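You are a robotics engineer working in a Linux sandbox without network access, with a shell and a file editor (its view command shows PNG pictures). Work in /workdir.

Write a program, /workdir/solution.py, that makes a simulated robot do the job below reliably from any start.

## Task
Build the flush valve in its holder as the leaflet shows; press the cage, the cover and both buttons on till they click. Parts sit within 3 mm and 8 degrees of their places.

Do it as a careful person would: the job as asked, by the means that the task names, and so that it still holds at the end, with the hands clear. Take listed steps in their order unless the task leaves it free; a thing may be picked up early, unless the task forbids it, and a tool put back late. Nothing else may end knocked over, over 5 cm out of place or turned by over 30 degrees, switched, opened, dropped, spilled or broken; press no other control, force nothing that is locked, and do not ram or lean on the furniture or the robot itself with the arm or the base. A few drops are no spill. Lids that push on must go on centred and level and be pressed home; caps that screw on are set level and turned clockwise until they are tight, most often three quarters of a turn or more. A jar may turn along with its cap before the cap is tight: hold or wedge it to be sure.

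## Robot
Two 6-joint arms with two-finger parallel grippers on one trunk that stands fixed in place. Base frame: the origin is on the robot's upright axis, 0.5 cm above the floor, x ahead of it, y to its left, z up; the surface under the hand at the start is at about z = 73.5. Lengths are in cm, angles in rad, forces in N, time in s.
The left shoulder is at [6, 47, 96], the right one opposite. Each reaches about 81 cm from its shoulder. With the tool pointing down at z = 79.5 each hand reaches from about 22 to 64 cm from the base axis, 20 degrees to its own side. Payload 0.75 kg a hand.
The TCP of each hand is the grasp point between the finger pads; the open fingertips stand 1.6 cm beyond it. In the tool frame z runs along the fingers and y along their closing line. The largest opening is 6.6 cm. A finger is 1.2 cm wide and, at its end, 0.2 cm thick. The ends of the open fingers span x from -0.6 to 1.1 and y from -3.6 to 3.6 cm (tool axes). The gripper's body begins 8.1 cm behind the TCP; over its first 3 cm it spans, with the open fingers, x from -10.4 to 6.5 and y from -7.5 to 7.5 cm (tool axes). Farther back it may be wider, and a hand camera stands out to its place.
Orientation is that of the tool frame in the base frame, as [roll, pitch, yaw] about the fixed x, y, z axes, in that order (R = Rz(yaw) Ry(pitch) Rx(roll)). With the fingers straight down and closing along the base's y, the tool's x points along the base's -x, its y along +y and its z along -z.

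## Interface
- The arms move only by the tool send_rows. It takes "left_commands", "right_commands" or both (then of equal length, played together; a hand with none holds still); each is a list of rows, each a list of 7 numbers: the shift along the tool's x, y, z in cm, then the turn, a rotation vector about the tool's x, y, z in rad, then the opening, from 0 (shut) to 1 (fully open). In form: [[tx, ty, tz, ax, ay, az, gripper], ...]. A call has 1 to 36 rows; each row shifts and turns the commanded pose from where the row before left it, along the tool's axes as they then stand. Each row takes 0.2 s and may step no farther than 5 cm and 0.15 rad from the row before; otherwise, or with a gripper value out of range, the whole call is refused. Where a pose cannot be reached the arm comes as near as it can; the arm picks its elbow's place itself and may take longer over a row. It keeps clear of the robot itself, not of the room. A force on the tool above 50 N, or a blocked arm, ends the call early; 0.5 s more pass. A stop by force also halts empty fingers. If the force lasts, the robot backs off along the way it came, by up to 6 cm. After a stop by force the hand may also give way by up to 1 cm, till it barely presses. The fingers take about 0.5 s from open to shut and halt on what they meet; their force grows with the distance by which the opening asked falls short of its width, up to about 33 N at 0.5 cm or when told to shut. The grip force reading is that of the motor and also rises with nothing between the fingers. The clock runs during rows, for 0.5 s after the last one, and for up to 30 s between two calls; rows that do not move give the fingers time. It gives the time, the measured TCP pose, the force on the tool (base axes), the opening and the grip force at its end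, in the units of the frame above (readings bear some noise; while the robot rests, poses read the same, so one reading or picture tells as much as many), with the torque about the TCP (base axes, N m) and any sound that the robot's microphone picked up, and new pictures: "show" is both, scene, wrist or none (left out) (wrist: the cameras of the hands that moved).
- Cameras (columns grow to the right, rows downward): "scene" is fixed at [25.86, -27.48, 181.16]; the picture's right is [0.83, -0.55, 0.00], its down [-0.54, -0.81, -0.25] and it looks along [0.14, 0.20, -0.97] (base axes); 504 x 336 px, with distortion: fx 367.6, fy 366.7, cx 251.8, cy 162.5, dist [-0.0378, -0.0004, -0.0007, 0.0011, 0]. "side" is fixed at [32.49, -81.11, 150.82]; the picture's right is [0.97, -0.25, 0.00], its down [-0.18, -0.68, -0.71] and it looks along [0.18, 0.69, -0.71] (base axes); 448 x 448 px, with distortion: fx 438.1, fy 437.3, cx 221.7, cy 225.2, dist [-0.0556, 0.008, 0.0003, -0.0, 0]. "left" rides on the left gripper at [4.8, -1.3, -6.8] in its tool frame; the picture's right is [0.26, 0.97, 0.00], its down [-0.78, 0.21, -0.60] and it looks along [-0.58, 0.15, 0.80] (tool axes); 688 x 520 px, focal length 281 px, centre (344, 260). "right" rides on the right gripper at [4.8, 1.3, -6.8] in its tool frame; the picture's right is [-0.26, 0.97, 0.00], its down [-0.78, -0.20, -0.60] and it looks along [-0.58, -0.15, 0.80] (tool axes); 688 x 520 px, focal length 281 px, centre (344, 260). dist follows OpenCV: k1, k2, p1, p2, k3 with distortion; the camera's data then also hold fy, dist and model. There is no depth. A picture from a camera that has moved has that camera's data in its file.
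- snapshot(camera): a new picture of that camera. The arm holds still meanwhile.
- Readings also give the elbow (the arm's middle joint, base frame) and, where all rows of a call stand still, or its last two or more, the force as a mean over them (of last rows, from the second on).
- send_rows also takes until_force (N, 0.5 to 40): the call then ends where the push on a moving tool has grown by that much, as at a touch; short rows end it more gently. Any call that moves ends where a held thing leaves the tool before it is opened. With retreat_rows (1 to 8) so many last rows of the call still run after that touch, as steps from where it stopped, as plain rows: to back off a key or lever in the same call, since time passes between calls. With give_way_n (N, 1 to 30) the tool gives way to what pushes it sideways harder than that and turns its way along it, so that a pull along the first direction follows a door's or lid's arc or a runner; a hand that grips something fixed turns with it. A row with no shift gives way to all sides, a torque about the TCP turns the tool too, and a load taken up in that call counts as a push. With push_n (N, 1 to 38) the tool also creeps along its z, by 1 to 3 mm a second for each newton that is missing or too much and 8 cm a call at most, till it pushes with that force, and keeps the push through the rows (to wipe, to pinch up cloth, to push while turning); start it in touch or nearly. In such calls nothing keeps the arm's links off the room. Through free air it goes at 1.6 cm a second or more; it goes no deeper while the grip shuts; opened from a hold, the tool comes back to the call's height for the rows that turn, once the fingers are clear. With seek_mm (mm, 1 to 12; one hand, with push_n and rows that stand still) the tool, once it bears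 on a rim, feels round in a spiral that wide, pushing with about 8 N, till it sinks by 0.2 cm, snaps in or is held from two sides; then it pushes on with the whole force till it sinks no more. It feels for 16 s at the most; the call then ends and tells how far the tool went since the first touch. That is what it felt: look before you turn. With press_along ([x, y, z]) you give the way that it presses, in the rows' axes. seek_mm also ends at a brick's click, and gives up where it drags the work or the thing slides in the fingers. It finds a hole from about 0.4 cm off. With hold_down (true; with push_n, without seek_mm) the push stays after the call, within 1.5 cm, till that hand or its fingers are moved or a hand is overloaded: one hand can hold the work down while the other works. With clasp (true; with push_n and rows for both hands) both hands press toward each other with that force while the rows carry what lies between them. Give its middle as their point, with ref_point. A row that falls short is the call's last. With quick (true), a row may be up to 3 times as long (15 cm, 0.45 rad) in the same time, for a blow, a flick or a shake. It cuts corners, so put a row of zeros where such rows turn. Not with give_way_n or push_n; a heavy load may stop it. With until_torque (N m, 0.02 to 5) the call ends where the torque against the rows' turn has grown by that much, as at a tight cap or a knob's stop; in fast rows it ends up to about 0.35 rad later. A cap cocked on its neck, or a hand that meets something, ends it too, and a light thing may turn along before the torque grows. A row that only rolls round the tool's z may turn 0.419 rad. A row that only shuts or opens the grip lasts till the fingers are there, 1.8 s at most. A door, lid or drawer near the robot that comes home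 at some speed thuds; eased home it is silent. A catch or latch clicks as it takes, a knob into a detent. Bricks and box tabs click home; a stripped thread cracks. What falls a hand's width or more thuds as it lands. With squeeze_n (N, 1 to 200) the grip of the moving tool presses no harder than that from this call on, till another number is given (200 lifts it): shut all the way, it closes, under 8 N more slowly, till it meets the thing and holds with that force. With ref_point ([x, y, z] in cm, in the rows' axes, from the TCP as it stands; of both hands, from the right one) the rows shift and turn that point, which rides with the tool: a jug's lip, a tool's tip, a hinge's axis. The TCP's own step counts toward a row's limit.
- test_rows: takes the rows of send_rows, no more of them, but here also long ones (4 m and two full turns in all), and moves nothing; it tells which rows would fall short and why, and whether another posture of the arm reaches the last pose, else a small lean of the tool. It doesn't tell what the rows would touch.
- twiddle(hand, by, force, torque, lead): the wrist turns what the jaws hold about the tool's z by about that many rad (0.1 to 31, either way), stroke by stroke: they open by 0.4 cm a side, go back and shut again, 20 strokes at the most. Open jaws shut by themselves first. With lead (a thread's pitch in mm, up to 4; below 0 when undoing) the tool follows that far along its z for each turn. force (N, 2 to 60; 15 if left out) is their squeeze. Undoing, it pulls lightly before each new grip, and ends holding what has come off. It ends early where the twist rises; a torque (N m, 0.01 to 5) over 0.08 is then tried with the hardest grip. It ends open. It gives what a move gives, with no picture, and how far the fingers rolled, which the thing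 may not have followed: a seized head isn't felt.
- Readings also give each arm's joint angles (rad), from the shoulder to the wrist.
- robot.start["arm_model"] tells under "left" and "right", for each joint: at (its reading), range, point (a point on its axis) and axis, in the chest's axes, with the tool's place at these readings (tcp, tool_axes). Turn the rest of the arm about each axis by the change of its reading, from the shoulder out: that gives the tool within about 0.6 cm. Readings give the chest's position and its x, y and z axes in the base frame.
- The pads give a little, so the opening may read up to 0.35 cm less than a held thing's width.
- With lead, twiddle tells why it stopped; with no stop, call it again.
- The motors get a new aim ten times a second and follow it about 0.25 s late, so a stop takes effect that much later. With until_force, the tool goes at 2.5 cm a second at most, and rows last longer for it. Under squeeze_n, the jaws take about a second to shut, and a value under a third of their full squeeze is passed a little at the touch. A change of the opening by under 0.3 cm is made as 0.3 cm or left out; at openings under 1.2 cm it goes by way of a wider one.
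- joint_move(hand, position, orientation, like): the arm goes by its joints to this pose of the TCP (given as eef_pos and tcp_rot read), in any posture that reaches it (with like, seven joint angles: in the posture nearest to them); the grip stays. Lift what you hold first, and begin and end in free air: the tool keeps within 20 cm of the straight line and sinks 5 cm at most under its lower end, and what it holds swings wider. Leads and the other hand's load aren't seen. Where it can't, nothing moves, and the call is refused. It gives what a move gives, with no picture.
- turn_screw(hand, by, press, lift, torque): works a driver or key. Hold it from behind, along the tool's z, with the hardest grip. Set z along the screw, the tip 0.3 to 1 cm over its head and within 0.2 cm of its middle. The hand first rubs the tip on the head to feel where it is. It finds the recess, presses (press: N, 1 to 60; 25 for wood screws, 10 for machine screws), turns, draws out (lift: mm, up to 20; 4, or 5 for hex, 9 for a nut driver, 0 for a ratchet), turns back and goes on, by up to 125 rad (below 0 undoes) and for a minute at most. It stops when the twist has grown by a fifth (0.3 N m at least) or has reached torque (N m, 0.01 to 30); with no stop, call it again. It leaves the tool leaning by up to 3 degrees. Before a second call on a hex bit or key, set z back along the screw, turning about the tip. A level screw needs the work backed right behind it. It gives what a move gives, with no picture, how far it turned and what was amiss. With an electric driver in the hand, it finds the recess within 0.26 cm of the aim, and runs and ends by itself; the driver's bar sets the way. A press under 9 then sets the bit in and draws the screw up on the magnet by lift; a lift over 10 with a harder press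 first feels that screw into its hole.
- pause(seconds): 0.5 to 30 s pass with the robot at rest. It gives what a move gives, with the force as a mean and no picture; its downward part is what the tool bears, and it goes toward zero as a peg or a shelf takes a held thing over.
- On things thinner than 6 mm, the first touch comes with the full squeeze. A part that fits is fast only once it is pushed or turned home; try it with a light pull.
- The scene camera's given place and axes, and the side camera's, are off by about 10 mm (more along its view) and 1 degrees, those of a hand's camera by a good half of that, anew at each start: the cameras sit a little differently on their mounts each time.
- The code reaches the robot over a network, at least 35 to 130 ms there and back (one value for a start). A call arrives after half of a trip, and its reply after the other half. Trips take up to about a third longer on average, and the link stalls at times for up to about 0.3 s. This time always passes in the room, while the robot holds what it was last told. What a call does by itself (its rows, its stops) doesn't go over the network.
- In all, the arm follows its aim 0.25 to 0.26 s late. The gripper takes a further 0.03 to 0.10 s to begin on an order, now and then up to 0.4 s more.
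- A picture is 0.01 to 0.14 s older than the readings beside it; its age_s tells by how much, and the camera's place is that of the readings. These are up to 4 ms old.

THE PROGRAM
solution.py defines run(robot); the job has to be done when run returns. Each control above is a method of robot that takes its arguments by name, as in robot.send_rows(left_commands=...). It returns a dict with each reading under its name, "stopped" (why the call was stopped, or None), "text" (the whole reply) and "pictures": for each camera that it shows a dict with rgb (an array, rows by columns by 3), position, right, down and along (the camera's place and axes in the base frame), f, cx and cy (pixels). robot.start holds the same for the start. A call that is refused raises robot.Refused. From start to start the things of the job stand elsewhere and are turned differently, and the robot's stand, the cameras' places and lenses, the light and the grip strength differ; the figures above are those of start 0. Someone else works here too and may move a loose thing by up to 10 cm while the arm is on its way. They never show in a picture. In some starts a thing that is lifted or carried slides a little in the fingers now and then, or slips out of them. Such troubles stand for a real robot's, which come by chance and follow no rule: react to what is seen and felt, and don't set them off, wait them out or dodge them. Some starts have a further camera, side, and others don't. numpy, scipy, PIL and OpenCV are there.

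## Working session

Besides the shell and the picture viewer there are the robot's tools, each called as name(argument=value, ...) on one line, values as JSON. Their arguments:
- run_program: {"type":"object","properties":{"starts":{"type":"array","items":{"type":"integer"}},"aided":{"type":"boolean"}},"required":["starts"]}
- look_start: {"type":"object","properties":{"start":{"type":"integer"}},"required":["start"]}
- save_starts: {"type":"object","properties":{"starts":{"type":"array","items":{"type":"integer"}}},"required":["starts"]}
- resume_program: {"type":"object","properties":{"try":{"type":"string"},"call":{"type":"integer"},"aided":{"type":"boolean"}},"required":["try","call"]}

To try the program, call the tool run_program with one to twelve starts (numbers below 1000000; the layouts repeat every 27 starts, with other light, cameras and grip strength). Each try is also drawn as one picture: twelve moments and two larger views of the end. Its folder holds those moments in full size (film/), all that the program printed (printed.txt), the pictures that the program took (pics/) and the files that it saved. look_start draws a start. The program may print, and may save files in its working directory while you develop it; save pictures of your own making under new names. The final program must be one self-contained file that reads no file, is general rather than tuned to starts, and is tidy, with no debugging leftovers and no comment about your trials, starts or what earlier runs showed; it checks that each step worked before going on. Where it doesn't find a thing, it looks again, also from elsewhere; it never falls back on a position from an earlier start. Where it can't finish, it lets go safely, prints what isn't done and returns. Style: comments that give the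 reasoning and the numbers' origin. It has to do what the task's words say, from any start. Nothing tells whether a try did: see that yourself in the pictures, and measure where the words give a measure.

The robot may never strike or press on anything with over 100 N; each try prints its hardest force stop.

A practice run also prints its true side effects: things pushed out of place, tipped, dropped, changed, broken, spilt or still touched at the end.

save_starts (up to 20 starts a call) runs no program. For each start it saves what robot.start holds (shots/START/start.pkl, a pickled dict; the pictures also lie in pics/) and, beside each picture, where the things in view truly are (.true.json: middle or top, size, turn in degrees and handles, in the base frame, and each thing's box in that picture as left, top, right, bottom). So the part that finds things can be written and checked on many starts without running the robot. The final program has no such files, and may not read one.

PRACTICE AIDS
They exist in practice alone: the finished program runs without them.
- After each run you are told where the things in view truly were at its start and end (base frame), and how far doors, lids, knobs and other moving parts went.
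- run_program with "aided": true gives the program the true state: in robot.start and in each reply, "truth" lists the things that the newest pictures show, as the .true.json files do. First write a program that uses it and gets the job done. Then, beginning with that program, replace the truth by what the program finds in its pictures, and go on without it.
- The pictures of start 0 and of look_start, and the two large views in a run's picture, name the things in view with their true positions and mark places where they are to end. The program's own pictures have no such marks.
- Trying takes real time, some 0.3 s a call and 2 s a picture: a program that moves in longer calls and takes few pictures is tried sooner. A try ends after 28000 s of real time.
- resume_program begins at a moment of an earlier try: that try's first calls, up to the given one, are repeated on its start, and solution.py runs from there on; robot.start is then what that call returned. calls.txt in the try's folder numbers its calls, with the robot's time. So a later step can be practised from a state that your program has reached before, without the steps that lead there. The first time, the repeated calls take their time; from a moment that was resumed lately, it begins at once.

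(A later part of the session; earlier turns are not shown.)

```bash
cd /workdir && cat src/g_sight.py src/j_scout.py
```

```text
from f_world import *  #DEV


# ---------------------------------------------------------------------------
# Reading a picture: following what is known, and recognising what is not.
# ---------------------------------------------------------------------------
def resting_spread(part, T, shift, angle):
    """The doubt about a part on the table: it may be shifted, turned or rolled, but it touches."""
    A = adjoint(inverse(T) @ frame(apply(T, part.shape.middle)))
    rolls = part.folds in (0, 4)
    return A @ spread((shift, shift, 0.02), (0.004, 0.004, angle)) @ A.T + spread(0, UP * angle * rolls)


def muted(hue):
    """Cameras differ most in how strong a strong colour comes out, so those are all made alike."""
    return unit(hue) * 0.7 * np.tanh(length(hue) / 0.7)


def grown(mask, border=0):
    """A mask made one pixel wider all round."""
    return cv2.dilate(mask.astype(np.uint8), np.ones((3, 3)), borderValue=border) > 0


class Sight:
    """What one picture adds to the world."""

    def __init__(self, world, picture, side):
        self.world, self.picture, self.side, self.camera = world, picture, side, side + " camera"
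        self.readings = [(side, world.joints[side], world.gap[side]) for side in SHOULDER]
        self.fits, self.seen, self.riddles = {}, set(), []

    def again(self):
        """Takes the world's arms back to the moment of this picture, to read it anew."""
        for reading in self.readings:
            self.world.read_arm(*reading)
        return Sight(self.world, self.picture, self.side)

    def read(self, search=False, fingers=False):
        if fingers:
            # The mount is least sure along the view, where an error isn't a mere shift of the outline.
            along = self.world.value[self.camera][:3, 2]
            self.follow(self.side, [np.r_[along * depth, 0, 0, 0, 0] for depth in (0, -0.8, 0.8)])
        self.review()
        if search:
            self.search()

    def solids(self, without=()):
        back = inverse(self.world.pose(self.camera))
        return [(shape, back @ T, scale) for name, (shape, T, scale) in self.world.solids().items()
                if name not in without]

    def fit(self, name, shape, others, step=np.zeros(7)):
        world = self.world
        T, J = world.seen_from(self.camera, name)
        # Only what lies near the line of sight can hide it or stand behind it.
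        line = apply(T, shape.middle)
        others = [(s, P, scale) for s, P, scale in others
                  if length(np.cross(apply(P, s.middle), unit(line)))
                  < s.radius + 2 + 1.3 * shape.radius * length(apply(P, s.middle)) / length(line)]
        solid = shape, T, 1 if name in SHOULDER else world.scale
        return Fit(self.picture, solid, others, world.pose(self.camera)[2, :3], J @ world.cov @ J.T, step)

    def accept(self, name, fit):
        self.world.learn(self.world.seen_from(self.camera, name)[1], fit)
        self.seen.add(name)
        self.fits[name] = fit

    def follow(self, name, steps=(np.zeros(7),)):
        """Refines a known pose, starting from each of some guesses. Gives the best fit, taken or not."""
        shape = SHAPES.get(name) or hand_shapes(self.world.gap[name])[0]
        others = self.solids({name} | self.world.missing)
        fit = max((self.fit(name, shape, others, step) for step in steps), key=lambda f: f.merit)
        # An outline laid on the wrong edges seldom finds 0.4 of its own; the right ones give 0.6 to 0.9.
        if fit.merit > (0.6 if name in self.world.missing else 0.4):
            self.accept(name, fit)
        return fit

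    def review(self):
        """Follows all known things, those that look largest first. Loose ones that fail to show go missing."""
        world = self.world
        eye = world.pose(self.camera)[:3, 3]
        for name in sorted(world.things, key=lambda n: length(world.pose(n)[:3, 3] - eye) / SHAPES[n].radius):
            self.fits[name] = fit = self.follow(name)
            if name in self.seen:
                world.missing.discard(name)
            elif world.loose(name) and fit.amount > 40 and fit.support < 0.25 and length(fit.solid[1][:3, 3]) < 45:
                world.missing.add(name)

    def guess(self, name, T, doubt, others, parent=None):
        """Tries a part at a pose, without learning from it."""
        self.world.put("guess", T, doubt, parent)
        return self.fit("guess", SHAPES[name], others)

    def mark_score(self, fit):
        """How plainly a button shows the mark of the face that should be in view: its dot or its pocket."""
        shape, T, scale = fit.placed
        height = fit.edges.local[:, 2]
        mark = (height == shape.height) | (height < 0)
        score = 0.5 * (fit.found[mark].mean() - 0.5) if fit.support and mark.any() else 0
        # The dot is mostly 0.4 to 0.9 darker, in log brightness, than the face all round it.
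        rim = shape.points[shape.points[:, 2] == shape.height] * scale
        pixels = self.picture.project(np.array([apply(T, rim * (r, r, 1)) for r in (0.5, 1.45)]))
        inner, outer = np.log(cv2.remap(self.picture.rgb, pixels.astype(np.float32), None, cv2.INTER_LINEAR).mean(-1) + 8)
        return score + (T[:3, 2] @ unit(T[:3, 3]) < -0.3) * np.clip(np.percentile(outer - inner, 10) - 0.25, 0, 0.25)

    def confirm(self, part):
        """Checks a loose part against its look-alikes: itself on another face, or the other button."""
        world, name = self.world, part.name
        if not world.loose(name) or name in world.missing or self.fits[name].amount < 20:
            return
        T, others = world.pose(name), self.solids({name} | world.missing)
        level = T[:3, 2 if abs(T[2, 2]) < 0.8 else 0]
        kinds = [p for p in PARTS.values() if p is part or p.boxy and part.boxy and world.loose(p.name)]
        rivals = [(kind, kind.resting(rot_z(yaw) @ rest, apply(T, part.shape.middle * world.scale), world.scale))
                  for kind in kinds for rest in kind.rests
                  for yaw in np.arctan2(level[1], level[0]) + np.arange(4) * 90 * DEG]

        def score(rival):
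            kind, pose = rival
            fit = self.guess(kind.name, pose, resting_spread(kind, pose, 0.3, 8 * DEG), others)
            # Standing upright is likeliest, and a button's mark settles the matter.
            return fit.merit + 0.06 * (tilt_of(pose) < 0.1) + 0.04 * (pose is T) + (self.mark_score(fit) if kind.boxy else 0)

        kind, pose = max([(part, T)] + rivals, key=score)
        if kind is not part or length(offset(T, part.turned_like(pose, T))[3:]) > 0.5:
            note("confirm", name, tilt_of(T) / DEG, score((part, T)), kind.name, tilt_of(pose) / DEG, score((kind, pose)))  #DEV
            world.missing = (world.missing | {name}) - {kind.name}
            self.enter(kind.name, pose, world.missing)
        if self.fits[name].merit < 0.45 and self.fits[name].amount > 40:
            world.missing.add(name)

    def ground(self):
        """The rays of every second pixel, where they meet the table's plane, and which do so in reach."""
        C = self.world.pose(self.camera)
        columns, rows = np.meshgrid(*(np.arange(0, n, 2) for n in self.picture.size))
        rays = self.picture.rays(np.c_[columns.ravel(), rows.ravel()]).reshape(*rows.shape, 3)
        way = rays @ C[:3, :3].T
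        spots = C[:3, 3] + way * C[2, 3] / np.maximum(-way[..., 2:], 1e-3)
        near = np.min([length(spots[..., :2] - T[:2, 3]) for T in SHOULDER.values()], 0) < 85
        return rays, spots, near & (length(spots - C[:3, 3]) < 70) & (spots[..., 0] > 10)

    def colours(self):
        """For every second pixel: log colour, the table's colour there, and whether the robot hides it."""
        rays, spots, near = self.ground
        robot = first_hit(self.solids(PARTS), rays.reshape(-1, 3))[1].reshape(near.shape) >= 0
        robot = grown(grown(robot))
        image = np.log(cv2.GaussianBlur(self.picture.rgb.astype(np.float32), (0, 0), 1)[::2, ::2] + 8) @ OPPONENT.T
        # Most of what is in reach is bare table; its shade drifts slowly over the picture.
        usable = near & ~robot
        middle = usable & (np.abs(spots[..., 0] - 45) < 22)
        table = np.zeros_like(image) + np.median(image[middle if middle.any() else ~robot], 0)
        for tolerance in (0.07, 0.05, 0.04):
            step = image - table
            bare = (usable & (length(step[..., 1:]) < tolerance) & (np.abs(step[..., 0]) < 0.35)).astype(np.float32)
            table += (cv2.GaussianBlur(step * bare[..., None], (0, 0), 10)
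                      / (cv2.GaussianBlur(bare, (0, 0), 10)[..., None] + 0.01))
        return image, table, robot

    def covered(self):
        """Which pixels aren't bare table. A shadow darkens the table but keeps its hue."""
        image, table, _ = self.colours
        step = image - table
        contrast = np.max([length(step[..., 1:]) / 0.075, step[..., 0] / 0.3, step[..., 0] / -0.8], 0)
        # The blurred fringe of a strong colour doesn't count.
        return contrast > np.maximum(1, 0.35 * cv2.dilate(contrast, np.ones((3, 3))))

    def backdrop(self):
        """Which pixels show something far wider than any part: the leaflet, the floor, a wall."""
        rays, spots, _ = self.ground
        labels = cv2.connectedComponents((~self.covered & ~self.colours[2]).astype(np.uint8))[1]
        wide = (labels == 0) | (np.bincount(labels.ravel())[labels] < 1500)
        depth = length(spots - self.world.pose(self.camera)[:3, 3]) / length(rays)
        # A disc of this radius (in pixels of the half-size picture) is too wide for the holder.
        radius = 7.0 * self.picture.f / 2 / np.minimum(depth, 60)
        cores = cv2.distanceTransform(wide.astype(np.uint8), cv2.DIST_L2, 5) > radius
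        return wide & (cv2.distanceTransform((~cores).astype(np.uint8), cv2.DIST_L2, 5) < radius + 2)

    def patches(self, mask, neighbours):
        """The pieces of a mask that may be a part with most of its outline in view; the largest first."""
        rays, spots, near = self.ground
        mask = ~grown(~grown(mask))
        labels = cv2.connectedComponents(mask.astype(np.uint8))[1]
        rim = mask & grown(~mask, border=1)
        # The shares of an outline that may be lost to the robot or the frame, to the backdrop and to other things.
        losses = ((grown(self.colours[2], border=1), 0.15), (grown(self.backdrop), 0.33), (grown(neighbours), 0.5))
        eye, found = self.world.pose(self.camera)[:3, 3], []
        for label in np.flatnonzero(np.bincount(labels.ravel())[1:] > 15) + 1:
            blob = labels == label
            # Its size square to the line of sight: from a button's end face up to the holder, in cm2.
            area = np.sum((length(spots[blob] - eye) * 2 / self.picture.f) ** 2 / length(rays[blob]) ** 3)
            if near[blob].mean() > 0.5 and 1.5 < area < 400 and all(lost[blob & rim].mean() < most for lost, most in losses):
                found.append((area, blob))
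        return [blob for _, blob in sorted(found, key=lambda pair: -pair[0])]

    def blobs(self, known):
        """The patches that are neither table, robot nor a known thing, each with the pixels that can't tell."""
        rays, _, near = self.ground
        image, _, robot = self.colours
        solids = self.solids([name for name in self.world.solids() if name not in known])
        things = grown((first_hit(solids, rays.reshape(-1, 3))[1] >= 0).reshape(near.shape))
        whole = self.patches(self.covered & ~(robot | things | self.backdrop), things)
        yield from ((blob, robot | things) for blob in whole)
        # Parts that touch in the picture make one patch, so each is also cut in two by colour.
        for blob in whole:
            colour = (image - image[blob].mean(0)) * (0.4, 1, 1)
            split = colour @ np.linalg.svd(colour[blob], full_matrices=False)[2][0] > 0
            for half in (split, ~split):
                rest = grown(~grown(half | ~blob))
                yield from ((piece, robot | things | rest) for piece in self.patches(grown(~grown(rest | ~blob)), things | rest))

    def outline_match(self, part, R, blob, hidden):
        """Lays a part, turned by R, under a blob. Gives the overlap of the outlines, and the pose."""
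        C, scale = self.world.pose(self.camera), self.world.scale
        cells = np.argwhere(blob)[:, ::-1]
        # A coarse grid over the blob and as much again round it.
        half = np.ptp(cells, axis=0).max() * 0.8 + 3
        steps = np.linspace(-half, half, 32)
        grid = np.stack(np.meshgrid(steps, steps), -1).reshape(-1, 2) + (cells.min(0) + cells.max(0)) / 2
        index = tuple(np.clip(np.round(grid).astype(int), 0, np.array(blob.shape[::-1]) - 1).T[::-1])
        shown = self.picture.holds(2 * grid, 0) & ~hidden[index]
        before_backdrop = shown & self.backdrop[index]
        shown &= ~before_backdrop
        inside, rays = blob[index] & shown, self.picture.rays(2 * grid)
        height = apply(part.resting(R, UP, scale), part.shape.middle * scale)[2]

        def spot_under(cell):
            way = C[:3, :3] @ self.picture.rays(2 * cell[None])[0]
            return C[:3, 3] + way * (height - C[2, 3]) / min(way[2], -1e-3)

        spot = target = spot_under(cells.mean(0))
        for _ in range(2 if shown.all() else 5):
            T = part.resting(R, spot, scale)
            hit = first_hit([(part.shape, inverse(C) @ T, scale)], rays)[1] == 0
            if not 0.4 < np.sum(hit & shown) / max(inside.sum(), 1) < 3:
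                return 0.0, T
            spot = spot + target - spot_under(grid[hit & shown].mean(0))
        # What is hidden counts half against the match.
        return np.sum(hit & inside) / (np.sum((hit & shown) | inside) + 0.5 * np.sum(hit & ~shown & ~before_backdrop)), T

    def recognise(self, blob, hidden, names):
        """The likeliest part and pose for a blob, as (score, name, pose)."""
        image, table, _ = self.colours
        brightness = np.percentile((image - table)[blob][:, 0], 70) + np.log(BACKDROP).mean()
        hue = muted(np.median(image[blob][:, 1:], 0))
        rough = []
        for name in names:
            part = PARTS[name]
            colour = OPPONENT @ part.shape.colour
            odd = np.hypot(length(hue - muted(colour[1:])), (brightness - colour[0]) * (0.1 if part.shape.shiny else 0.3))
            for k, rest in enumerate(part.rests if odd < 0.42 else ()):
                upright = abs(rest[2, 2]) > 0.999
                period = 2 * np.pi / ((part.folds or 18) if upright else 1 + part.reversible)
                tries = []
                for yaw in np.arange(0, period - 1e-6, 20 * DEG):
                    if len(tries) < 5 or any(overlap for overlap, _ in tries):
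                        tries.append(self.outline_match(part, rot_z(yaw) @ rest, blob, hidden))
                # Things stand upright more often than not.
                rough += [(overlap - odd - 0.1 * (k > 0), name, T) for overlap, T in tries if overlap > 0.45]
        rough.sort(key=lambda entry: -entry[0])
        found, others = [(0, None, None)], self.solids(names)
        for score, name, T in rough[:16]:
            if score > max(rough[0][0] - 0.2, 0.3):
                fit = self.guess(name, T, resting_spread(PARTS[name], T, 0.3, 12 * DEG), others)
                found.append((0.5 * score + fit.merit, name, T))
        return max(found, key=lambda entry: entry[0])

    def search(self):
        """Looks for the missing parts among what the known ones don't explain."""
        world = self.world
        tried = []
        while world.missing:
            unseen = [name for name in PARTS if name in world.missing or world.loose(name) and name not in self.seen]
            for blob, hidden in self.blobs([name for name in world.things if name not in unseen]):
                if any(np.sum(blob & old) > 0.8 * np.sum(blob | old) for old in tried):
                    continue
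                tried.append(blob)
                score, name, T = self.recognise(blob, hidden, unseen)
                # Right guesses score 1 to 1.3. A part believed to lie elsewhere needs a better score than it had.
                if score > 0.95 and (name in world.missing or score > world.trust[name] + 0.05):
                    self.enter(name, T, unseen)
                    world.trust[name] = score
                    world.missing.discard(name)
                    self.confirm(PARTS[name])
                    break
                spots = self.ground[1][blob]
                self.riddles.append(spots[length(spots - world.pose(self.camera)[:3, 3]).argmin()])
            else:
                return

    def enter(self, name, T, unseen):
        """Enters a new find. Its place came from this picture, so it says nothing about the camera's."""
        world = self.world
        world.put(name, T, resting_spread(PARTS[name], T, 0.3, 12 * DEG))
        fit = self.fit(name, SHAPES[name], self.solids({name, *unseen}))
        world.put(name, T, resting_spread(PARTS[name], T, 1.2, 12 * DEG))
        world.loosen(name, resting_spread(PARTS[name], T, 10, 0))
        J = world.seen_from(self.camera, name)[1]
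        fit.pull = np.linalg.solve(np.eye(7) + fit.information @ (J @ world.cov @ J.T + fit.slack),
                                   fit.information @ fit.step + fit.pull)
        self.accept(name, fit)
from i_arm import *  #DEV


# ---------------------------------------------------------------------------
# Finding the parts with the hands' cameras.
# ---------------------------------------------------------------------------
# Tool places 30 cm over the table (x, and y to the arm's own side) with the azimuth toward
# the middle and the tilt, in degrees. The first four cover what an arm can reach, and
# differ enough in posture to tell its joints' errors apart.
LOOKOUTS = ((33, 17, 48, 25), (36, 38, -8, 14), (48, 16, 15, 15), (25, 24, 5, 0),
            (50, 40, 75, 20), (27, 46, 5, -8), (26, 8, 75, 0), (53, 44, -5, 15))


class Scout:
    def __init__(self, world, planner, arms):
        self.world, self.planner, self.arms = world, planner, arms

    def lookouts(self, rows):
        for x, y, azimuth, tilt in rows:
            for side, arm in self.arms.items():
                outward = np.sign(SHOULDER[side][1, 3])
                yield arm, frame((x, outward * y, 30), leaning(-outward * azimuth * DEG, tilt * DEG))

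    def survey(self, start):
        """Finds the parts and, from how they shift between the views, the errors of arms and cameras."""
        world = self.world
        sights = [Sight(world, Picture(start["pictures"][side]), side) for side in SHOULDER]
        for sight in sights:
            sight.read(search=True, fingers=True)
        for arm, T in self.lookouts(LOOKOUTS[:4]):
            # The fingers show how the camera is mounted, best at more than one opening.
            arm.opening = 0.4 if len(sights) < 4 else 1.0
            with contextlib.suppress(Setback):
                arm.move_to(T)
            sights.append(arm.look(search=True, fingers=True))
        # The first pictures were read with arms that were some degrees off, so all are read again.
        for search in (True, False):
            world.start_over()
            for sight in sights:
                sight.again().read(search, fingers=True)
        self.planner.table = [world.pose(name)[:2, 3] for name in world.things + list(SHOULDER)]

    def closer(self, point, distance):
        """Views of a spot on the table from each arm that can give one, the nearer arm first."""
        for side in sorted(SHOULDER, key=lambda s: length(SHOULDER[s][:3, 3] - point)):
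            T = self.planner.vantage(side, point * (1, 1, 0), BESIDE_FINGERS, (distance, distance + 6), (10, 0, 20, 30))
            if T is not None:
                yield self.arms[side], T

    def viewpoints(self, names, riddles):
        """Round where the parts last were, then over the whole table, then close at what was left unexplained."""
        for name in names & set(self.world.things):
            yield from self.closer(self.world.pose(name)[:3, 3], 28)
        yield from self.lookouts(LOOKOUTS[::-1])
        spots = np.reshape(riddles, (-1, 3))
        for _ in range(4):
            if len(spots):
                near = length(spots[:, None] - spots) < 5
                near = near[near.sum(1).argmax()]
                yield from self.closer(spots[near].mean(0), 22)
                spots = spots[~near]

    def find(self, names):
        """Looks from one place after another until none of these parts is missing; tells whether so."""
        riddles = []
        for arm, T in self.viewpoints(names & self.world.missing, riddles):
            if not names & self.world.missing:
                break
            with contextlib.suppress(Setback):
                arm.opening = 1.0
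                arm.move_to(T)
                riddles += arm.look(search=True).riddles
        return not names & self.world.missing
```

```bash
cd /workdir && cat src/h_plan.py
```

```text
from g_sight import *  #DEV


# ---------------------------------------------------------------------------
# Planning: which hand takes a part how, where it changes its grip, from where
# the other hand watches, and the way through the air.
# ---------------------------------------------------------------------------
OTHER = {"left": "right", "right": "left"}
# Costs are in the units of strain(); setting a part down and taking it again is worth this many.
REGRIP = 2.0
# The line of sight, in a hand's camera, through the half of its picture that the fingers leave free.
BESIDE_FINGERS = unit(np.array([0, -0.42, 1]))
Move = collections.namedtuple("Move", "side grip end final")


def crowding(distance, least, ample):
    """0 with ample room, 1 at the least that will do, infinite below."""
    return np.where(distance < least, np.inf, (np.maximum(ample - distance, 0) / (ample - least)) ** 2)


def backed_off(T, share=1.0):
    """A tool pose on the way to or from a grip: up, and back along the fingers."""
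    return raised(T @ frame(-4 * share * UP), 3 * share)


def lowest(poses, points):
    """The heights of a frame's points over the table, for a stack of its poses."""
    return poses[..., 2, :3] @ points.T + poses[..., 2, 3:]


class Planner:
    def __init__(self, world):
        self.world = world
        self.table = []

    def obstacles(self, without=()):
        """Surface points of the things that aren't in a hand."""
        world = self.world
        return np.concatenate([np.empty((0, 3))] + [
            apply(world.pose(name), SHAPES[name].skin * world.scale) for name in world.things
            if name not in without and world.parent[name] not in SHOULDER])

    def arm_points(self, side):
        return np.concatenate([apply(T, shape.skin) for name, (shape, T, _) in self.world.solids().items()
                               if name.startswith(side) or self.world.parent.get(name) == side]
                              + [apply(self.world.pose(side), hand_shapes(WIDEST)[2].corners)])

    def bodies(self, side, q):
        """The shapes of hand and forearm, each with its poses at a stack of joint angles."""
        links = [self.world.pose(side + " shoulder") @ F for F in joint_frames(q + self.world.value[side + " offsets"])]
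        return (hand_shapes(WIDEST)[2], links[5]), (LINK, links[2])

    def arm_room(self, side, q, points):
        return np.min([shape.distance(poses, points) for shape, poses in self.bodies(side, q)], 0)

    def arm_gaps(self, side, goal):
        """How far an arm stays from the other one, at each step of the direct way to some joint angles."""
        return self.arm_room(side, np.linspace(self.world.joints[side], goal, 15), self.arm_points(OTHER[side]))

    def body_room(self, side, tools, hand):
        """The hand must clear the robot's body both truly and by the readings, which the robot goes by."""
        return np.minimum(body_room(inverse(self.world.pose("robot")) @ tools, hand),
                          body_room(SHOULDER[side] @ tool_at(self.world.joints_for(side, tools)), hand))

    def grips(self, part):
        """The tool in the part's frame, for each azimuth and tilt."""
        return frame(part.grip_points * self.world.scale, leaning(AZIMUTHS, TILTS)) @ frame(part.aside * self.world.scale - PAD)

    def opening(self, half_width):
        return min(2 * half_width * self.world.scale + 1.8, WIDEST)

    @functools.lru_cache(maxsize=None)
    def grip_costs(self, part):
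        """Infinite where anything but the pads would touch the part."""
        costs, grips = np.full(AZIMUTHS.shape, np.inf), self.grips(part)
        for half_width in np.unique(part.half_widths):
            these = part.half_widths == half_width
            hand = hand_shapes(2 * half_width * self.world.scale + 0.6)[2]
            costs[these] = np.where(hand.distance(grips[these], part.shape.skin * self.world.scale) > 0.22, 0, np.inf)
        return costs + part.cocking

    def reach_costs(self, side, part, pose, obstacles=None, heights=(0.0,), push=0, askew=False):
        """The cost of each grip on a part at a pose, and at heights above it.

        push is a force that the joints must have room to aim for; askew allows any grip on a box.
        """
        tools = pose @ self.grips(part)
        q = [self.world.joints_for(side, T) for T in (tools, raised(tools, heights[-1]), backed_off(tools))]
        costs = self.grip_costs(part) + np.max(strain(np.array(q)), 0)
        costs += crowding(HIGHEST[1] - (q[0] - push * levers(q[0]) / STIFFNESS)[..., 1], 2 * DEG, 6 * DEG) if push else 0
        costs += 3 * part.askew + part.half_widths if askew else np.where(part.askew, np.inf, 0)
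        # With the camera on top the hand hides the work from the other one.
        costs += 0.5 * (tools[..., 2, 0] > 0.2)
        for half_width in np.unique(part.half_widths):
            hand = hand_shapes(self.opening(half_width))[2]
            these = (part.half_widths == half_width) & np.isfinite(costs)
            # Only the fingertips may come close to the table; the grip is then taken a little higher.
            room, tips = lowest(tools[these], hand.corners), hand.corners[:, 2] > 1
            costs[these] += 0.3 * crowding(room[:, tips].min(-1), -0.1, 0.3) + crowding(room[:, ~tips].min(-1), 0.8, 3)
            these &= np.isfinite(costs)
            costs[these] += 2 * crowding(np.min([self.body_room(side, backed_off(tools[these], share), hand)
                                                 for share in (0, 0.6, 1.2)], 0), 0.4, 2)
            these &= np.isfinite(costs)
            if obstacles is not None and these.any():
                near = obstacles[length(obstacles - pose[:3, 3]) < 26]
                shut = hand_shapes(2 * half_width * self.world.scale)[2]
                room = ([shut.distance(raised(tools[these], h), near) for h in heights]
                        + [hand.distance(backed_off(raised(tools[these], heights[0]), s), near) for s in (0, 0.4, 1)])
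                costs[these] += 2.5 * crowding(np.min(room, 0), 0, 2.5) + 12 * crowding(np.min(room, 0), 0, 0.4)
        return costs

    def free_spots(self, part):
        """Roomy places on the table to set a part down: near either arm, and between them."""
        spots = np.stack(np.meshgrid(np.arange(26, 56, 2.0), np.arange(-40, 41, 2.0)), -1).reshape(-1, 2)
        known = ConvexHull(self.table).equations
        spots = spots[np.max(spots @ known[:, :2].T + known[:, 2], 1) < 0]
        others = self.obstacles((part.name,))[::3, :2]
        room = np.array([length(others - spot).min() for spot in spots])
        room -= length((part.shape.skin - part.shape.middle)[:, :2]).max()
        picks = {int(np.argmax(np.minimum(room, 7) - 0.25 * length(spots - wish) - 99 * (room < 2)))
                 for wish in ((30, 0), (36, 12), (36, -12), (38, 26), (38, -26))}
        return spots[[k for k in picks if room[k] >= 2]]

    def next_move(self, part, goal, penalties):
        """The first leg of the cheapest way to the goal: side, grip, and where that leg ends.

        It ends at the goal itself, or where the part is set down to be taken differently. If no
        way is found, it is fetched nearer and turned toward upright; that leg's end is left open.
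        """
        world, sides = self.world, list(SHOULDER)
        obstacles = self.obstacles((part.name,))

        def costs(pose, *more, **options):
            return np.array([self.reach_costs(side, part, pose, *more, **options) for side in sides])

        if part.reversible:
            # Of a lying part's two like ends, the one nearer to the robot is to go up.
            T = world.pose(part.name)
            nearest = min((S[:3, 3] for S in SHOULDER.values()), key=lambda p: length(p - T[:3, 3]))
            if T[:3, 2] @ (nearest - T[:3, 3]) < 0:
                world.relabel(part.name, about(part.shape.middle * world.scale, rot_x(np.pi)))
        start = costs(world.pose(part.name), obstacles) + penalties
        # Fitting needs more care than fetching. Turns that leave the part looking the same will do.
        exact = 1.5 * costs(goal, obstacles, np.linspace(0.8, part.entries[0] + 2.5, 3), HARDEST_PUSH * part.tight)
        turns = np.arange(0, len(AZIMUTHS), len(AZIMUTHS) // (part.folds or len(AZIMUTHS)))
        turned = np.array([np.roll(exact, -k, 1) for k in turns])
        stops = []
        if np.min(start + turned.min(0)) > start.min() + exact.min() + REGRIP:
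            # It may be set down upright or, if it lies on its side, on that side again.
            T = world.pose(part.name)
            rests = [np.eye(3)] + [T[:3, :3]] * bool(world.loose(part.name) and abs(T[2, 2]) < 0.5)
            stops = [part.resting(rot_z(yaw) @ rest, spot, world.scale) for spot in self.free_spots(part)
                     for rest in rests for yaw in np.arange(12) * 30 * DEG]
        tables, checked = [costs(T) for T in stops], set()
        while True:
            # Cost to go for each grip, over up to three stops; obstacles are only checked on the best route.
            layers = [turned.min(0)]
            for _ in range(3 if stops else 0):
                layers.append(np.min([c + np.min(c + layers[-1]) + REGRIP for c in tables], 0))
            depth, *grip = np.unravel_index(np.argmin(start + layers), np.shape(layers))
            first = grip = tuple(grip)
            if not np.isfinite(start[first] + layers[depth][first]):
                # Near the table the tool tilts 45 degrees either way; the rest of a grip's tilt stays with the part.
                start = costs(world.pose(part.name), obstacles, askew=True) + penalties
                start += 15 * np.maximum(np.abs(TILTS - 5 * DEG) - 45 * DEG, 0)
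                side, *grip = np.unravel_index(start.argmin(), start.shape)
                note("plan", part.name, sides[side], "askew", AZIMUTHS[tuple(grip)] / DEG, "tilt", TILTS[tuple(grip)] / DEG, start.min(), exact.min())  #DEV
                return Move(sides[side], tuple(grip), None, False) if np.isfinite(start.min()) else None
            route = []
            for layer in layers[:depth][::-1]:
                route.append(int(np.argmin([c[grip] + np.min(c + layer) for c in tables])))
                grip = np.unravel_index(np.argmin(tables[route[-1]] + layer), layer.shape)
            if checked.issuperset(route):
                break
            for k in set(route) - checked:
                tables[k] = costs(stops[k], obstacles)
            checked.update(route)
        note("plan", part.name, sides[first[0]], "tilt", round(TILTS[first[1:]] / DEG), "stops", depth, "costs", start[first], layers[depth][first])  #DEV
        end = stops[route[0]] if route else goal @ frame(R=rot_z(AZIMUTHS[turns[turned[(slice(None), *first)].argmin()], 0]))
        return Move(sides[first[0]], first[1:], end, not route)

    def refuge(self, side, part):
        """Where over the table a hand can let go of its part, so that it comes to rest as upright as can be."""
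        world, hand = self.world, hand_shapes(self.world.gap[side] + 1.8)[2]
        grip, leans = inverse(world.value[part.name]), np.arange(-180, 180, 2.5) * DEG
        # The part leans round the pads' closing line.
        turns = rot_y(leans) @ rot_z(np.arctan2(grip[0, 1], grip[1, 1]))
        poses = np.array([part.resting(R, np.zeros(2), world.scale) for R in turns])
        # Let go, it tips on as long as that lowers its centre of mass; 5 degrees are kept in hand.
        level = lowest(poses, part.shape.skin.mean(0)[None] * world.scale)[:, 0]
        ends = np.arange(len(leans))
        for _ in leans:
            ends = (ends + np.argmin([level.take(ends + k, mode="wrap") for k in (-1, 0, 1)], 0) - 1) % len(leans)
        tilt = np.max([np.roll(np.abs(leans[ends]), k) for k in (-2, 0, 2)], 0)
        drop = np.maximum(0.9 - lowest(poses @ grip, hand.corners[hand.corners[:, 2] < 1]).min(-1), 0)
        drop = np.maximum(drop, 0.1 - lowest(poses @ grip, hand.corners).min(-1))
        fall = drop + level - level[ends]
        costs = np.where((drop < 2) & (fall < 5), 3 * tilt + 0.7 * fall + 0.3 * np.abs(leans), np.inf)
        best = np.argsort(costs)[:np.isfinite(costs).sum()]
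        places = np.array([frame((*spot, 0), rot_z(yaw)) for spot in self.free_spots(part) for yaw in np.arange(24) * 15 * DEG])
        for k in best:
            options = places @ raised(poses[k], drop[k])
            tools = options @ grip
            room = np.minimum(hand.distance(tools, self.obstacles()), self.body_room(side, backed_off(tools, 0.5), hand) - 2)
            effort = strain(world.joints_for(side, tools)) + crowding(room, 0.4, 2.5)
            if effort.min() < 2:
                return options[effort.argmin()]
        return None

    def vantage(self, side, point, ray, distances, slopes, busy=(), watched=None):
        """A tool pose from which the hand's camera sees a point along one of its rays.

        slopes are the tool's tilts to try, in degrees; busy are poses that the other hand will take.
        """
        world = self.world
        slopes = np.multiply(slopes, DEG)
        bearing = np.arctan2(*(point - world.pose(side + " shoulder")[:3, 3])[1::-1])
        azimuth, tilt, distance = (a.ravel() for a in np.meshgrid(bearing + np.arange(-75, 76, 15) * DEG, slopes, distances))
        mount = world.value[side + " camera"]
        tools = frame(point, leaning(azimuth, tilt)) @ frame(-mount[:3, 3] - np.outer(distance, mount[:3, :3] @ ray))
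        hand = hand_shapes(WIDEST)[2]
        costs = strain(world.joints_for(side, tools)) + 0.1 * distance + 0.5 * np.abs(tilt - slopes[0])
        costs += crowding(np.min([hand.distance(tools, self.obstacles()), lowest(tools, hand.corners).min(-1),
                                  self.body_room(side, tools, hand)], 0), 2.5, 5)
        solids = [solid for name, solid in world.solids().items() if name in PARTS and world.loose(name)]
        if len(busy):
            other = np.concatenate([apply(T, shape.skin) for shape, poses in self.bodies(
                OTHER[side], world.joints_for(OTHER[side], np.array(busy))) for T in poses])
            free = np.isfinite(costs)
            costs[free] += crowding(self.arm_room(side, world.joints_for(side, tools[free]), other), 4, 7)
            # Two views tell most when they cross squarely.
            costs += 1.5 * (unit(tools[:, :2, 1]) @ unit(busy[0][:2, 1])) ** 2
            solids += [(shape, busy[0], 1) for shape in hand_shapes(world.gap[OTHER[side]])[:2]]
        for k in np.flatnonzero(np.isfinite(costs)) if watched is not None else ():
            back = inverse(tools[k] @ mount)
            costs[k] += 4 * np.mean(first_hit([(s, back @ T, scale) for s, T, scale in solids], apply(back, watched))[0] < 0.9)
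        return tools[costs.argmin()] if np.isfinite(costs.min()) else None

    def way(self, side, goal):
        """Joint angles from here to a goal, if it is free: all turn evenly, and the shoulder lifts the hand over things."""
        world, start = self.world, self.world.joints[side]
        count = 3 + int(np.max(np.abs(goal - start) * (60, 60, 45, 15, 20, 10)) / 2.5)
        lifts = np.arange(16) * 0.04
        q = np.linspace(start, goal, count)[:, None] - np.outer(lifts, np.eye(6)[1])
        tools = world.tool_at(side, q.reshape(-1, 6))
        things, arm = self.obstacles(), self.arm_points(OTHER[side])
        bodies = [(hand_shapes(max(world.gap[side], 0))[2], tools)]
        for name in world.things:
            if world.parent[name] == side:
                skin = SHAPES[name].skin * world.scale
                bodies.append((Shape(BLACK, blocks=[block(*zip(skin.min(0), skin.max(0)))]), tools @ world.value[name]))
        room = np.min([[shape.distance(T, things), shape.distance(T, arm) - 2, lowest(T, shape.corners).min(-1),
                        body_room(inverse(world.pose("robot")) @ T, shape)]
                       for shape, T in bodies], (0, 1)).reshape(count, -1)
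        toll = 1 + lifts + 3 * np.maximum(3.5 - room, 0) ** 3
        # Cheapest path through the grid of progress and lift; climbing passes every lift on the way.
        level = np.arange(len(lifts))
        total, choices = np.where(level == 0, 0, np.inf), []
        for column in toll:
            summed = np.cumsum(column) - column / 2
            options = total + np.abs(summed[:, None] - summed) + (column[:, None] + column) / 2
            choices.append(options.argmin(1))
            total = options.min(1)
        cells, leave = [], 0
        for k in range(count - 1, -1, -1):
            enter = choices[k][leave]
            cells += [(k, j) for j in np.linspace(leave, enter, abs(enter - leave) + 1).astype(int)]
            leave = enter
        index = tuple(np.transpose(cells[::-1]))
        # It may begin or end in a tight spot, as long as that doesn't get tighter.
        room, tight = room[index], room[index] < 0.2
        excused = [np.cumprod(tight[::way] & (room[::way] > room[::way][0] - 0.5))[::way] for way in (1, -1)]
        if room.min() < 1.5: note("travel room", room.min(), room[0], room[-1])  #DEV
        return None if np.any(tight & ~np.any(excused, 0)) else q[index]
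```

```bash
cd /workdir && cat src/i_arm.py src/k_fit.py
```

```text
from h_plan import *  #DEV


# ---------------------------------------------------------------------------
# Driving an arm. Its joints are soft and stick, so it is steered by joint.
# ---------------------------------------------------------------------------
# From moving the empty arm to and fro: a joint sags for each cm of its lever, and only
# turns once its aim leads by its friction, which also grows with the lever.
SAG_PER_CM, FRICTION_PER_CM = 0.023 * DEG, 0.013 * DEG
FRICTION = np.array([0.28, 0.05, 0.1, 0.15, 0.08, 0.28]) * DEG


class Setback(Exception):
    """A step didn't work out; the part in question is tried again from a fresh look."""


class Blocked(Setback):
    """A move can't be made; nothing has moved."""


class Arm:
    def __init__(self, robot, planner, arms, side):
        self.robot, self.planner, self.arms, self.side = robot, planner, arms, side
        self.world = world = planner.world
        self.clicked, self.lost, self.opening, self.width = False, False, 1.0, 0.0
        self.read(robot.start)
        self.forget_aim()
        self.mount = inverse(self.reading(robot.start, side)) @ Picture(robot.start["pictures"][side]).given
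        # The description gives about 5 mm, more along the view, and half a degree.
        world.put(side + " camera", self.mount, spread((0.35, 0.35, 0.7), 0.4 * DEG), side)

    @property
    def q(self):
        return self.world.joints[self.side]

    @property
    def pose(self):
        return self.world.pose(self.side)

    @property
    def gap(self):
        return self.world.gap[self.side]

    @property
    def other(self):
        return self.arms[OTHER[self.side]]

    @property
    def held(self):
        return next((name for name in PARTS if self.world.parent[name] == self.side), None)

    @property
    def gripping(self):
        """Whether the fingers are still about as far apart as when they shut on the part."""
        return not self.lost and self.gap > max(self.width - 0.6, 0.6 * self.width)

    @staticmethod
    def reading(reply, side):
        return frame(reply[side + "_eef_pos"], Rotation.from_euler("xyz", reply[side + "_tcp_rot"]).as_matrix())

    def read(self, reply):
        self.reply = reply
        self.clicked |= any(sound in str(reply.get("heard")) for sound in ("snap", "click"))
        for side, shoulder in SHOULDER.items():
            self.world.read_arm(side, joints_for(inverse(shoulder) @ self.reading(reply, side)),
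                                reply[side + "_finger_gap"])

    def forget_aim(self):
        """Guesses the motors' aim from the joints; the next two trips through free air will correct it."""
        self.aim, self.unsure = self.q + SAG_PER_CM * levers(self.q), 2
        # lean: which way each joint bears against its friction (-1 to 1); drift: the lead left unexplained.
        self.lean, self.drift = np.zeros(6), np.zeros(6)

    def play(self, aims, **options):
        """Sends one row for each set of joint aims."""
        aims = np.clip(aims, *AIM_RANGE)
        for first in range(0, len(aims), 36):
            poses = tool_at(np.vstack([self.aim, aims[first:first + 36]]))
            rows = [[*offset(A, B).tolist(), self.opening] for A, B in zip(poses, poses[1:])]
            self.read(self.robot.send_rows(**{self.side + "_commands": rows}, **options))
            self.aim = aims[first:first + 36][-1]
            if self.reply["stopped"] or "out of reach" in self.reply["text"]:
                self.forget_aim()
                self.lost |= "left the tool" in str(self.reply["stopped"])
                raise Setback(f"the {self.side} arm fell short ({self.reply['stopped'] or 'out of reach'})")

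    def drive(self, path, pace):
        """Goes through joint aims at up to pace cm a row, easing in and out."""
        path = np.vstack([self.aim, path])
        knots = np.linspace(0, len(path) - 1, 4 * len(path))
        path = np.transpose([np.interp(knots, np.arange(len(path)), joint) for joint in path.T])
        poses = tool_at(path)
        steps = inverse(poses[:-1]) @ poses[1:]
        # Effort is counted in rows; 0.12 rad keeps a row inside the limit of 0.15.
        effort = np.r_[0, np.cumsum(1e-6 + np.max([length(steps[:, :3, 3]) / pace, length(rotvec_of(steps[:, :3, :3])) / 0.12,
                                                   np.abs(np.diff(path, axis=0)).max(1) / 0.22], 0))]
        count = int(np.ceil(effort[-1] + min(effort[-1], 2)))
        speed = np.minimum(3, np.minimum(np.arange(count) + 1, count - np.arange(count)))
        marks = np.cumsum(speed) / speed.sum() * effort[-1]
        self.play(np.transpose([np.interp(marks, effort, joint) for joint in path.T]))

    def follow(self, path, pace, push=None, trip=False):
        """Brings the joints through these angles by aiming ahead of them.

        With push the tool is expected to touch something, and bears down with that many newtons.
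        """
        path = np.vstack([self.q, path])
        sag, friction = SAG_PER_CM * levers(path), FRICTION + FRICTION_PER_CM * np.abs(levers(path))
        aims = path + sag + self.drift
        for k in range(1, len(path)):
            self.lean = np.clip(self.lean + 6 * (path[k] - path[k - 1]) / friction[k], -1, 1)
            aims[k] += self.lean * friction[k]
        if push:
            aims -= push * (adjoint(frame(-PAD)) @ jacobian(self.q))[:3].T @ self.pose[2, :3] / STIFFNESS
        self.drive(aims[1:], pace)
        if push is None:
            lead = self.aim - self.q - sag[-1]
            felt = np.clip((lead - self.drift + 4 * (self.q - path[0])) / friction[-1], -1, 1)
            self.lean = np.where(np.ptp(path, axis=0) < DEG, felt, self.lean)
            unexplained = lead - self.lean * friction[-1]
            if trip and self.unsure:
                note("   aim", unexplained / DEG)  #DEV
                self.aim, self.drift, self.unsure = self.aim - unexplained, np.zeros(6), self.unsure - 1
            else:
                # Each move also has a scatter of its own, so only half of what is seen is put down to drift.
                # More than a degree is no drift but a touch, which must not grow into a push.
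                self.drift = np.clip((self.drift + unexplained) / 2, -DEG, DEG)

    def joints_for(self, T):
        q = self.world.joints_for(self.side, T)
        if np.any(np.minimum(q - LOWEST, HIGHEST - q) < -np.array([5, 1, 12, 5, 8, 5]) * DEG):
            raise Blocked(f"the {self.side} arm can't reach there")
        return q

    def slide(self, T, pace=1.0, push=None):
        """Moves the tool in a straight line."""
        here = self.pose
        way = offset(here, T)
        shares = np.linspace(0, 1, 2 + int(length(way[:3]) / 0.3))[1:]
        self.follow(self.joints_for(np.array([here @ nudge(s * way) for s in shares])), pace, push)

    def settle(self, T, point=PAD, within=0.1, tries=4):
        """Nudges the arm until a point of the tool frame is where the pose T puts it; height counts less."""
        for k in range(tries):
            miss = apply(T, point) - apply(self.pose, point)
            if length(miss * (1, 1, 0.3)) < within:
                break
            # Going back up a little would only turn the shoulder's great friction round.
            self.slide(raised(T, -np.clip(miss[2], 0, 2 * within)), 3.0)
        note("   settle", k, miss * 10, offset(self.pose, T)[3:] / DEG, "drift", self.drift / DEG)  #DEV

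    def move_to(self, T, margin=10):
        """Goes through the air. The other arm, if idle, makes way when it is within margin of the goal."""
        q = self.joints_for(T)
        gaps = self.planner.arm_gaps(self.side, q)
        if margin and not self.other.held and (gaps.min() < 2.5 or gaps[-1] < margin):
            self.other.park()
        path = self.planner.way(self.side, q)
        if path is None:
            raise Blocked(f"the {self.side} arm's way is blocked")
        self.follow(path, 3.0 if self.held else 4.5, trip=True)

    def park(self):
        """Draws the hand back high before its own shoulder."""
        self.move_to(frame(SHOULDER[self.side][:3, 3] * (1, 0.9, 0) + (24, 0, 28), leaning(0, 5 * DEG)), margin=0)

    def set_gap(self, gap, **options):
        self.opening = float(np.clip(gap / WIDEST, 0, 1))
        self.play(np.array([self.aim]), **options)

    def look(self, search=False, fingers=False):
        """Takes a picture and learns what it can from it."""
        picture = Picture(self.robot.snapshot(camera=self.side)["pictures"][self.side])
        # The arm creeps on for a moment after a move; the picture's own place is the newest reading.
        tool = inverse(SHOULDER[self.side]) @ picture.given @ inverse(self.mount)
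        self.world.read_arm(self.side, joints_for(tool), self.gap)
        sight = Sight(self.world, picture, self.side)
        sight.read(search, fingers)
        return sight

    def check_hold(self, shift, angle):
        """Sees how the held part sits; it may have slid between the pads and pivoted round their closing line.

        Gives False if it should be in plain view but can't be made out.
        """
        world, name = self.world, self.held
        if not self.gripping:
            raise Setback("it has left the fingers")
        before = world.value[name]
        A = adjoint(inverse(before) @ frame(PAD))
        world.loosen(name, A @ spread((shift, shift / 3, shift), (angle / 2, angle, angle / 2)) @ A.T)
        sight = self.look()
        # Where it is hidden from this camera, the other one has to tell.
        if sight.fits[name].merit < 0.45 and sight.fits[name].amount > 30:
            world.put(name, before, A @ spread((0.3, 0.05, 0.3), (2 * DEG, 12 * DEG, 2 * DEG)) @ A.T, self.side)
            fit = sight.follow(name, [np.r_[A @ (x, 0, z, 0, pivot * DEG, 0), 0] for pivot in (0, -12, 12, -24, 24)
                                      for x, z in ((0, 0), (0, 0.6), (0.5, 0.2), (-0.5, 0.2))])
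            note("refit in hand", fit.support, fit.surprise)  #DEV
            if fit.merit <= 0.4:
                return False
        change = offset(before, world.value[name]) / np.repeat([.1, DEG], 3)  #DEV
        if np.abs(change).max() > 1.2: note("in hand change", change, self.gap)  #DEV
        return True

    def shut(self, squeeze):
        self.set_gap(0, squeeze_n=squeeze)
        self.width, self.lost = self.gap, False

    def let_go(self, parent):
        """Opens the fingers and backs the hand away; the part rides on parent from now on."""
        self.world.hand_over(self.held, parent)
        self.set_gap(self.width + 1.8)
        self.slide(backed_off(self.pose), 1.2)
from j_scout import *  #DEV


# ---------------------------------------------------------------------------
# Putting one held part in its place, with the other hand's camera watching.
# ---------------------------------------------------------------------------
def place_of(world, part):
    """Where a part belongs, going by where its host has come to sit."""
    T = world.pose(part.host) @ frame(part.place * world.scale)
    if part.host == "cage":
        # The cage has no direction of its own.
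        T = T @ frame(R=rot_z(yaw_of(inverse(T) @ world.pose("seat"))))
    return T


def misfit(world, part):
    """Shift and turn from a part's place to where it is."""
    T = world.pose(part.name)
    return offset(part.turned_like(place_of(world, part), T), T)


def jostle(world):
    """The seat only lies on its gasket, so a touch may shift and rock it with all that it carries."""
    if world.parent["seat"] == "holder":
        A = adjoint(frame(2.2 * UP))
        world.loosen("seat", A @ spread((0.05, 0.05, 0.01), 0.5 * DEG) @ A.T)


class Fitting:
    def __init__(self, arm, part, grip):
        self.arm, self.watcher, self.part, self.world = arm, arm.other, part, arm.world
        self.entries = np.array(part.entries) * self.world.scale
        # Below these heights it is sure to be in each lead-in.
        self.insides = np.maximum(self.entries - part.bite, 0.25)
        self.planned_hold = inverse(arm.planner.grips(part)[grip])
        self.take_aim()

    def take_aim(self, guide=None):
        """Fixes the goal on the holder, so that it doesn't follow a host that the hand pushes aside."""
        world = self.world
        goal = place_of(world, self.part)
        self.nose = self.part.nose * world.scale * bool(guide)
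        if guide:
            top = apply(inverse(goal) @ world.pose(guide), SHAPES[guide].height * world.scale * UP)
            goal = goal @ frame((top - self.nose) * (1, 1, 0))
        self.goal = inverse(world.pose("holder")) @ goal

    @property
    def error(self):
        """Shift of the part's nose and turn of the part, from the goal."""
        T = self.world.pose(self.part.name)
        goal = self.part.turned_like(self.world.pose("holder") @ self.goal, T)
        return offset(goal @ frame(self.nose), T @ frame(self.nose))

    @property
    def height(self):
        return self.error[2]

    @property
    def clicked(self):
        return self.part.clicks and self.arm.clicked

    @property
    def led(self):
        """Tight rubber leans as it is pushed; a hand that leant along would only cock it more."""
        return self.part.rubber and self.part.tight and self.height < self.insides[0]

    def tool_for(self, height):
        world, part = self.world, self.part
        goal = part.turned_like(world.pose("holder") @ self.goal, world.pose(part.name))
        hold = world.value[part.name]
        if self.led:
            hold = about(apply(hold, part.shape.middle), self.planned_hold[:3, :3] @ hold[:3, :3].T) @ hold
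        return goal @ frame(height * UP) @ inverse(hold)

    def look(self, shift=0.12, angle=2.5 * DEG):
        """Both cameras see how the part sits in the hand, given about how far it may have slid and pivoted."""
        arm = self.arm
        e0 = self.error  #DEV
        clear = [arm.check_hold(shift, angle), self.part.name in self.watcher.look().seen]
        # Rubber bends in the grip, and then matches its model less well.
        if not any(clear) and not self.part.rubber:
            raise Setback("it doesn't show clearly in the hand")
        note("error", *(e / np.repeat([.1, DEG], 3) for e in (e0, self.error)))  #DEV
        pivoted = length(offset(self.planned_hold, self.world.value[self.part.name])[3:])
        room = hand_shapes(arm.gap)[2].distance(self.tool_for(0.8)[None], arm.planner.obstacles())[0]
        if pivoted > (8 if room < 0 and not self.led else 25) * DEG:
            raise Setback("it has turned too far in the fingers")

    def ease_and_look(self):
        self.arm.slide(self.arm.pose, push=0)
        jostle(self.world)
        self.look()

    def square(self, within):
        return length(self.error[:2]) < within and length(self.error[3:]) < 5 * DEG

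    def bring(self, end, threaded):
        """Brings the watcher to its post and, unless it is on its way in already, the part over its place."""
        world, part, arm, watcher = self.world, self.part, self.arm, self.watcher
        entry = self.entries[0]
        busy = [raised(end, h) @ inverse(world.value[part.name]) for h in (entry, 0, entry + 2.5, entry + 6.5)]
        post = arm.planner.vantage(
            watcher.side, end[:3, 3] + UP * (0.6 * entry + 0.3 * part.shape.height), UP, (16, 19, 22, 26), (30, 40, 20, 10),
            busy + [backed_off(busy[1])], apply(raised(end, entry), part.shape.skin[::3]))
        watcher.opening = 1.0
        early = post is not None and arm.planner.arm_gaps(watcher.side, watcher.joints_for(post)).min() > 6
        if early:
            watcher.move_to(post)
        if not threaded:
            arm.move_to(busy[2], margin=3 if early else 10)
        if post is not None and not early:
            if arm.planner.arm_gaps(watcher.side, watcher.joints_for(post)).min() < 3:
                watcher.park()
            with contextlib.suppress(Blocked):
                watcher.move_to(post)
        self.look()

    def sink(self, level, most, push=0, stride=0.8):
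        """Lowers the part to a height or a click, pushing with up to most newtons. Gives the last push."""
        arm = self.arm
        for _ in range(50):
            before = self.height
            if before < level or self.clicked:
                break
            step = np.clip(before - max(level - 0.15, -0.1), 0.15, stride)
            arm.slide(self.tool_for(before - step), 0.4, push=push)
            note("sink", round(push), self.error / np.repeat([.1, DEG], 3), arm.reply[arm.side + "_force"], arm.gap)  #DEV
            lag = step - (before - self.height)
            stuck = lag > 0.7 * step
            if stuck and push >= most:
                break
            # An arm that lags bears down with about 6 N a cm, but also sideways; so its lag is
            # turned into a straight push for the next step, and slow going is met with short steps.
            push = np.clip(push + 6 * (lag - 0.05) + 3 * stuck, 0, most)
            stride = np.clip(2 * (step - lag), 0.2, 0.8)
        return push

    def enter(self):
        """Gets the part past its lead-ins. The arm scatters by a millimetre, so it may take some tries."""
        arm, failures = self.arm, 0
        while self.height > self.insides[-1] and not self.clicked:
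            k = np.argmax(self.height > self.insides)
            entry, inside, guide = self.entries[k], self.insides[k], None if k else self.part.guide
            depth = max(entry - 0.52, 0.18)
            self.take_aim(guide)
            self.sink(entry + 1, 8)
            self.look(0.05, 1.5 * DEG)
            self.take_aim(guide)
            arm.settle(self.tool_for(min(entry + 0.35, self.height)), apply(self.world.value[self.part.name], self.nose), 0.1)
            self.sink(depth, 4)
            self.ease_and_look()
            # If it is stuck although centred, the fit is a tight one and wants a firm push.
            if self.height > inside and self.square(0.1 + 0.02 * failures):
                self.sink(depth - 0.05, 14 + 4 * failures, push=6, stride=0.2)
                self.ease_and_look()
            if self.height > inside and not self.clicked:
                failures += 1
                if failures > 5:
                    raise Setback("it doesn't go in")
                arm.slide(raised(arm.pose, max(entry + 1.3 - self.height, 0.5)))
                jostle(self.world)

    def press_home(self, forces):
        """Presses in rounds, each harder, and looks between them: the part may have slid in the fingers."""
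        part, arm = self.part, self.arm
        for most in forces:
            self.take_aim()
            # Under a hard push the pads and the gasket give by up to 3 mm.
            push = self.sink(-0.35 if part.clicks else 0.12, most, stride=0.25 if part.tight else 0.8)
            if not part.clicks and self.height < 0.12:
                arm.slide(self.tool_for(self.height - 0.15), push=push + 3)
            self.ease_and_look()
            if self.clicked or not part.clicks and self.height < 0.17:
                return
            if part.clicks and not self.square(0.15):
                # Drawn back a little, a jammed part comes free and can be squared up.
                arm.slide(self.tool_for(self.height + 0.4), push=0)

    def run(self, end, threaded):
        self.bring(end, threaded)
        self.enter()
        if threaded or self.part.tight and not self.part.rubber:
            self.press_home((20, 28, HARDEST_PUSH, HARDEST_PUSH))
        else:
            # A loose part that hangs is mostly just wedged by the hand, and drops home once it
            # is let go. Tight rubber stays where it is, and can then be taken with flat fingers.
            self.press_home((14 if self.part.tight else 10,))
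```

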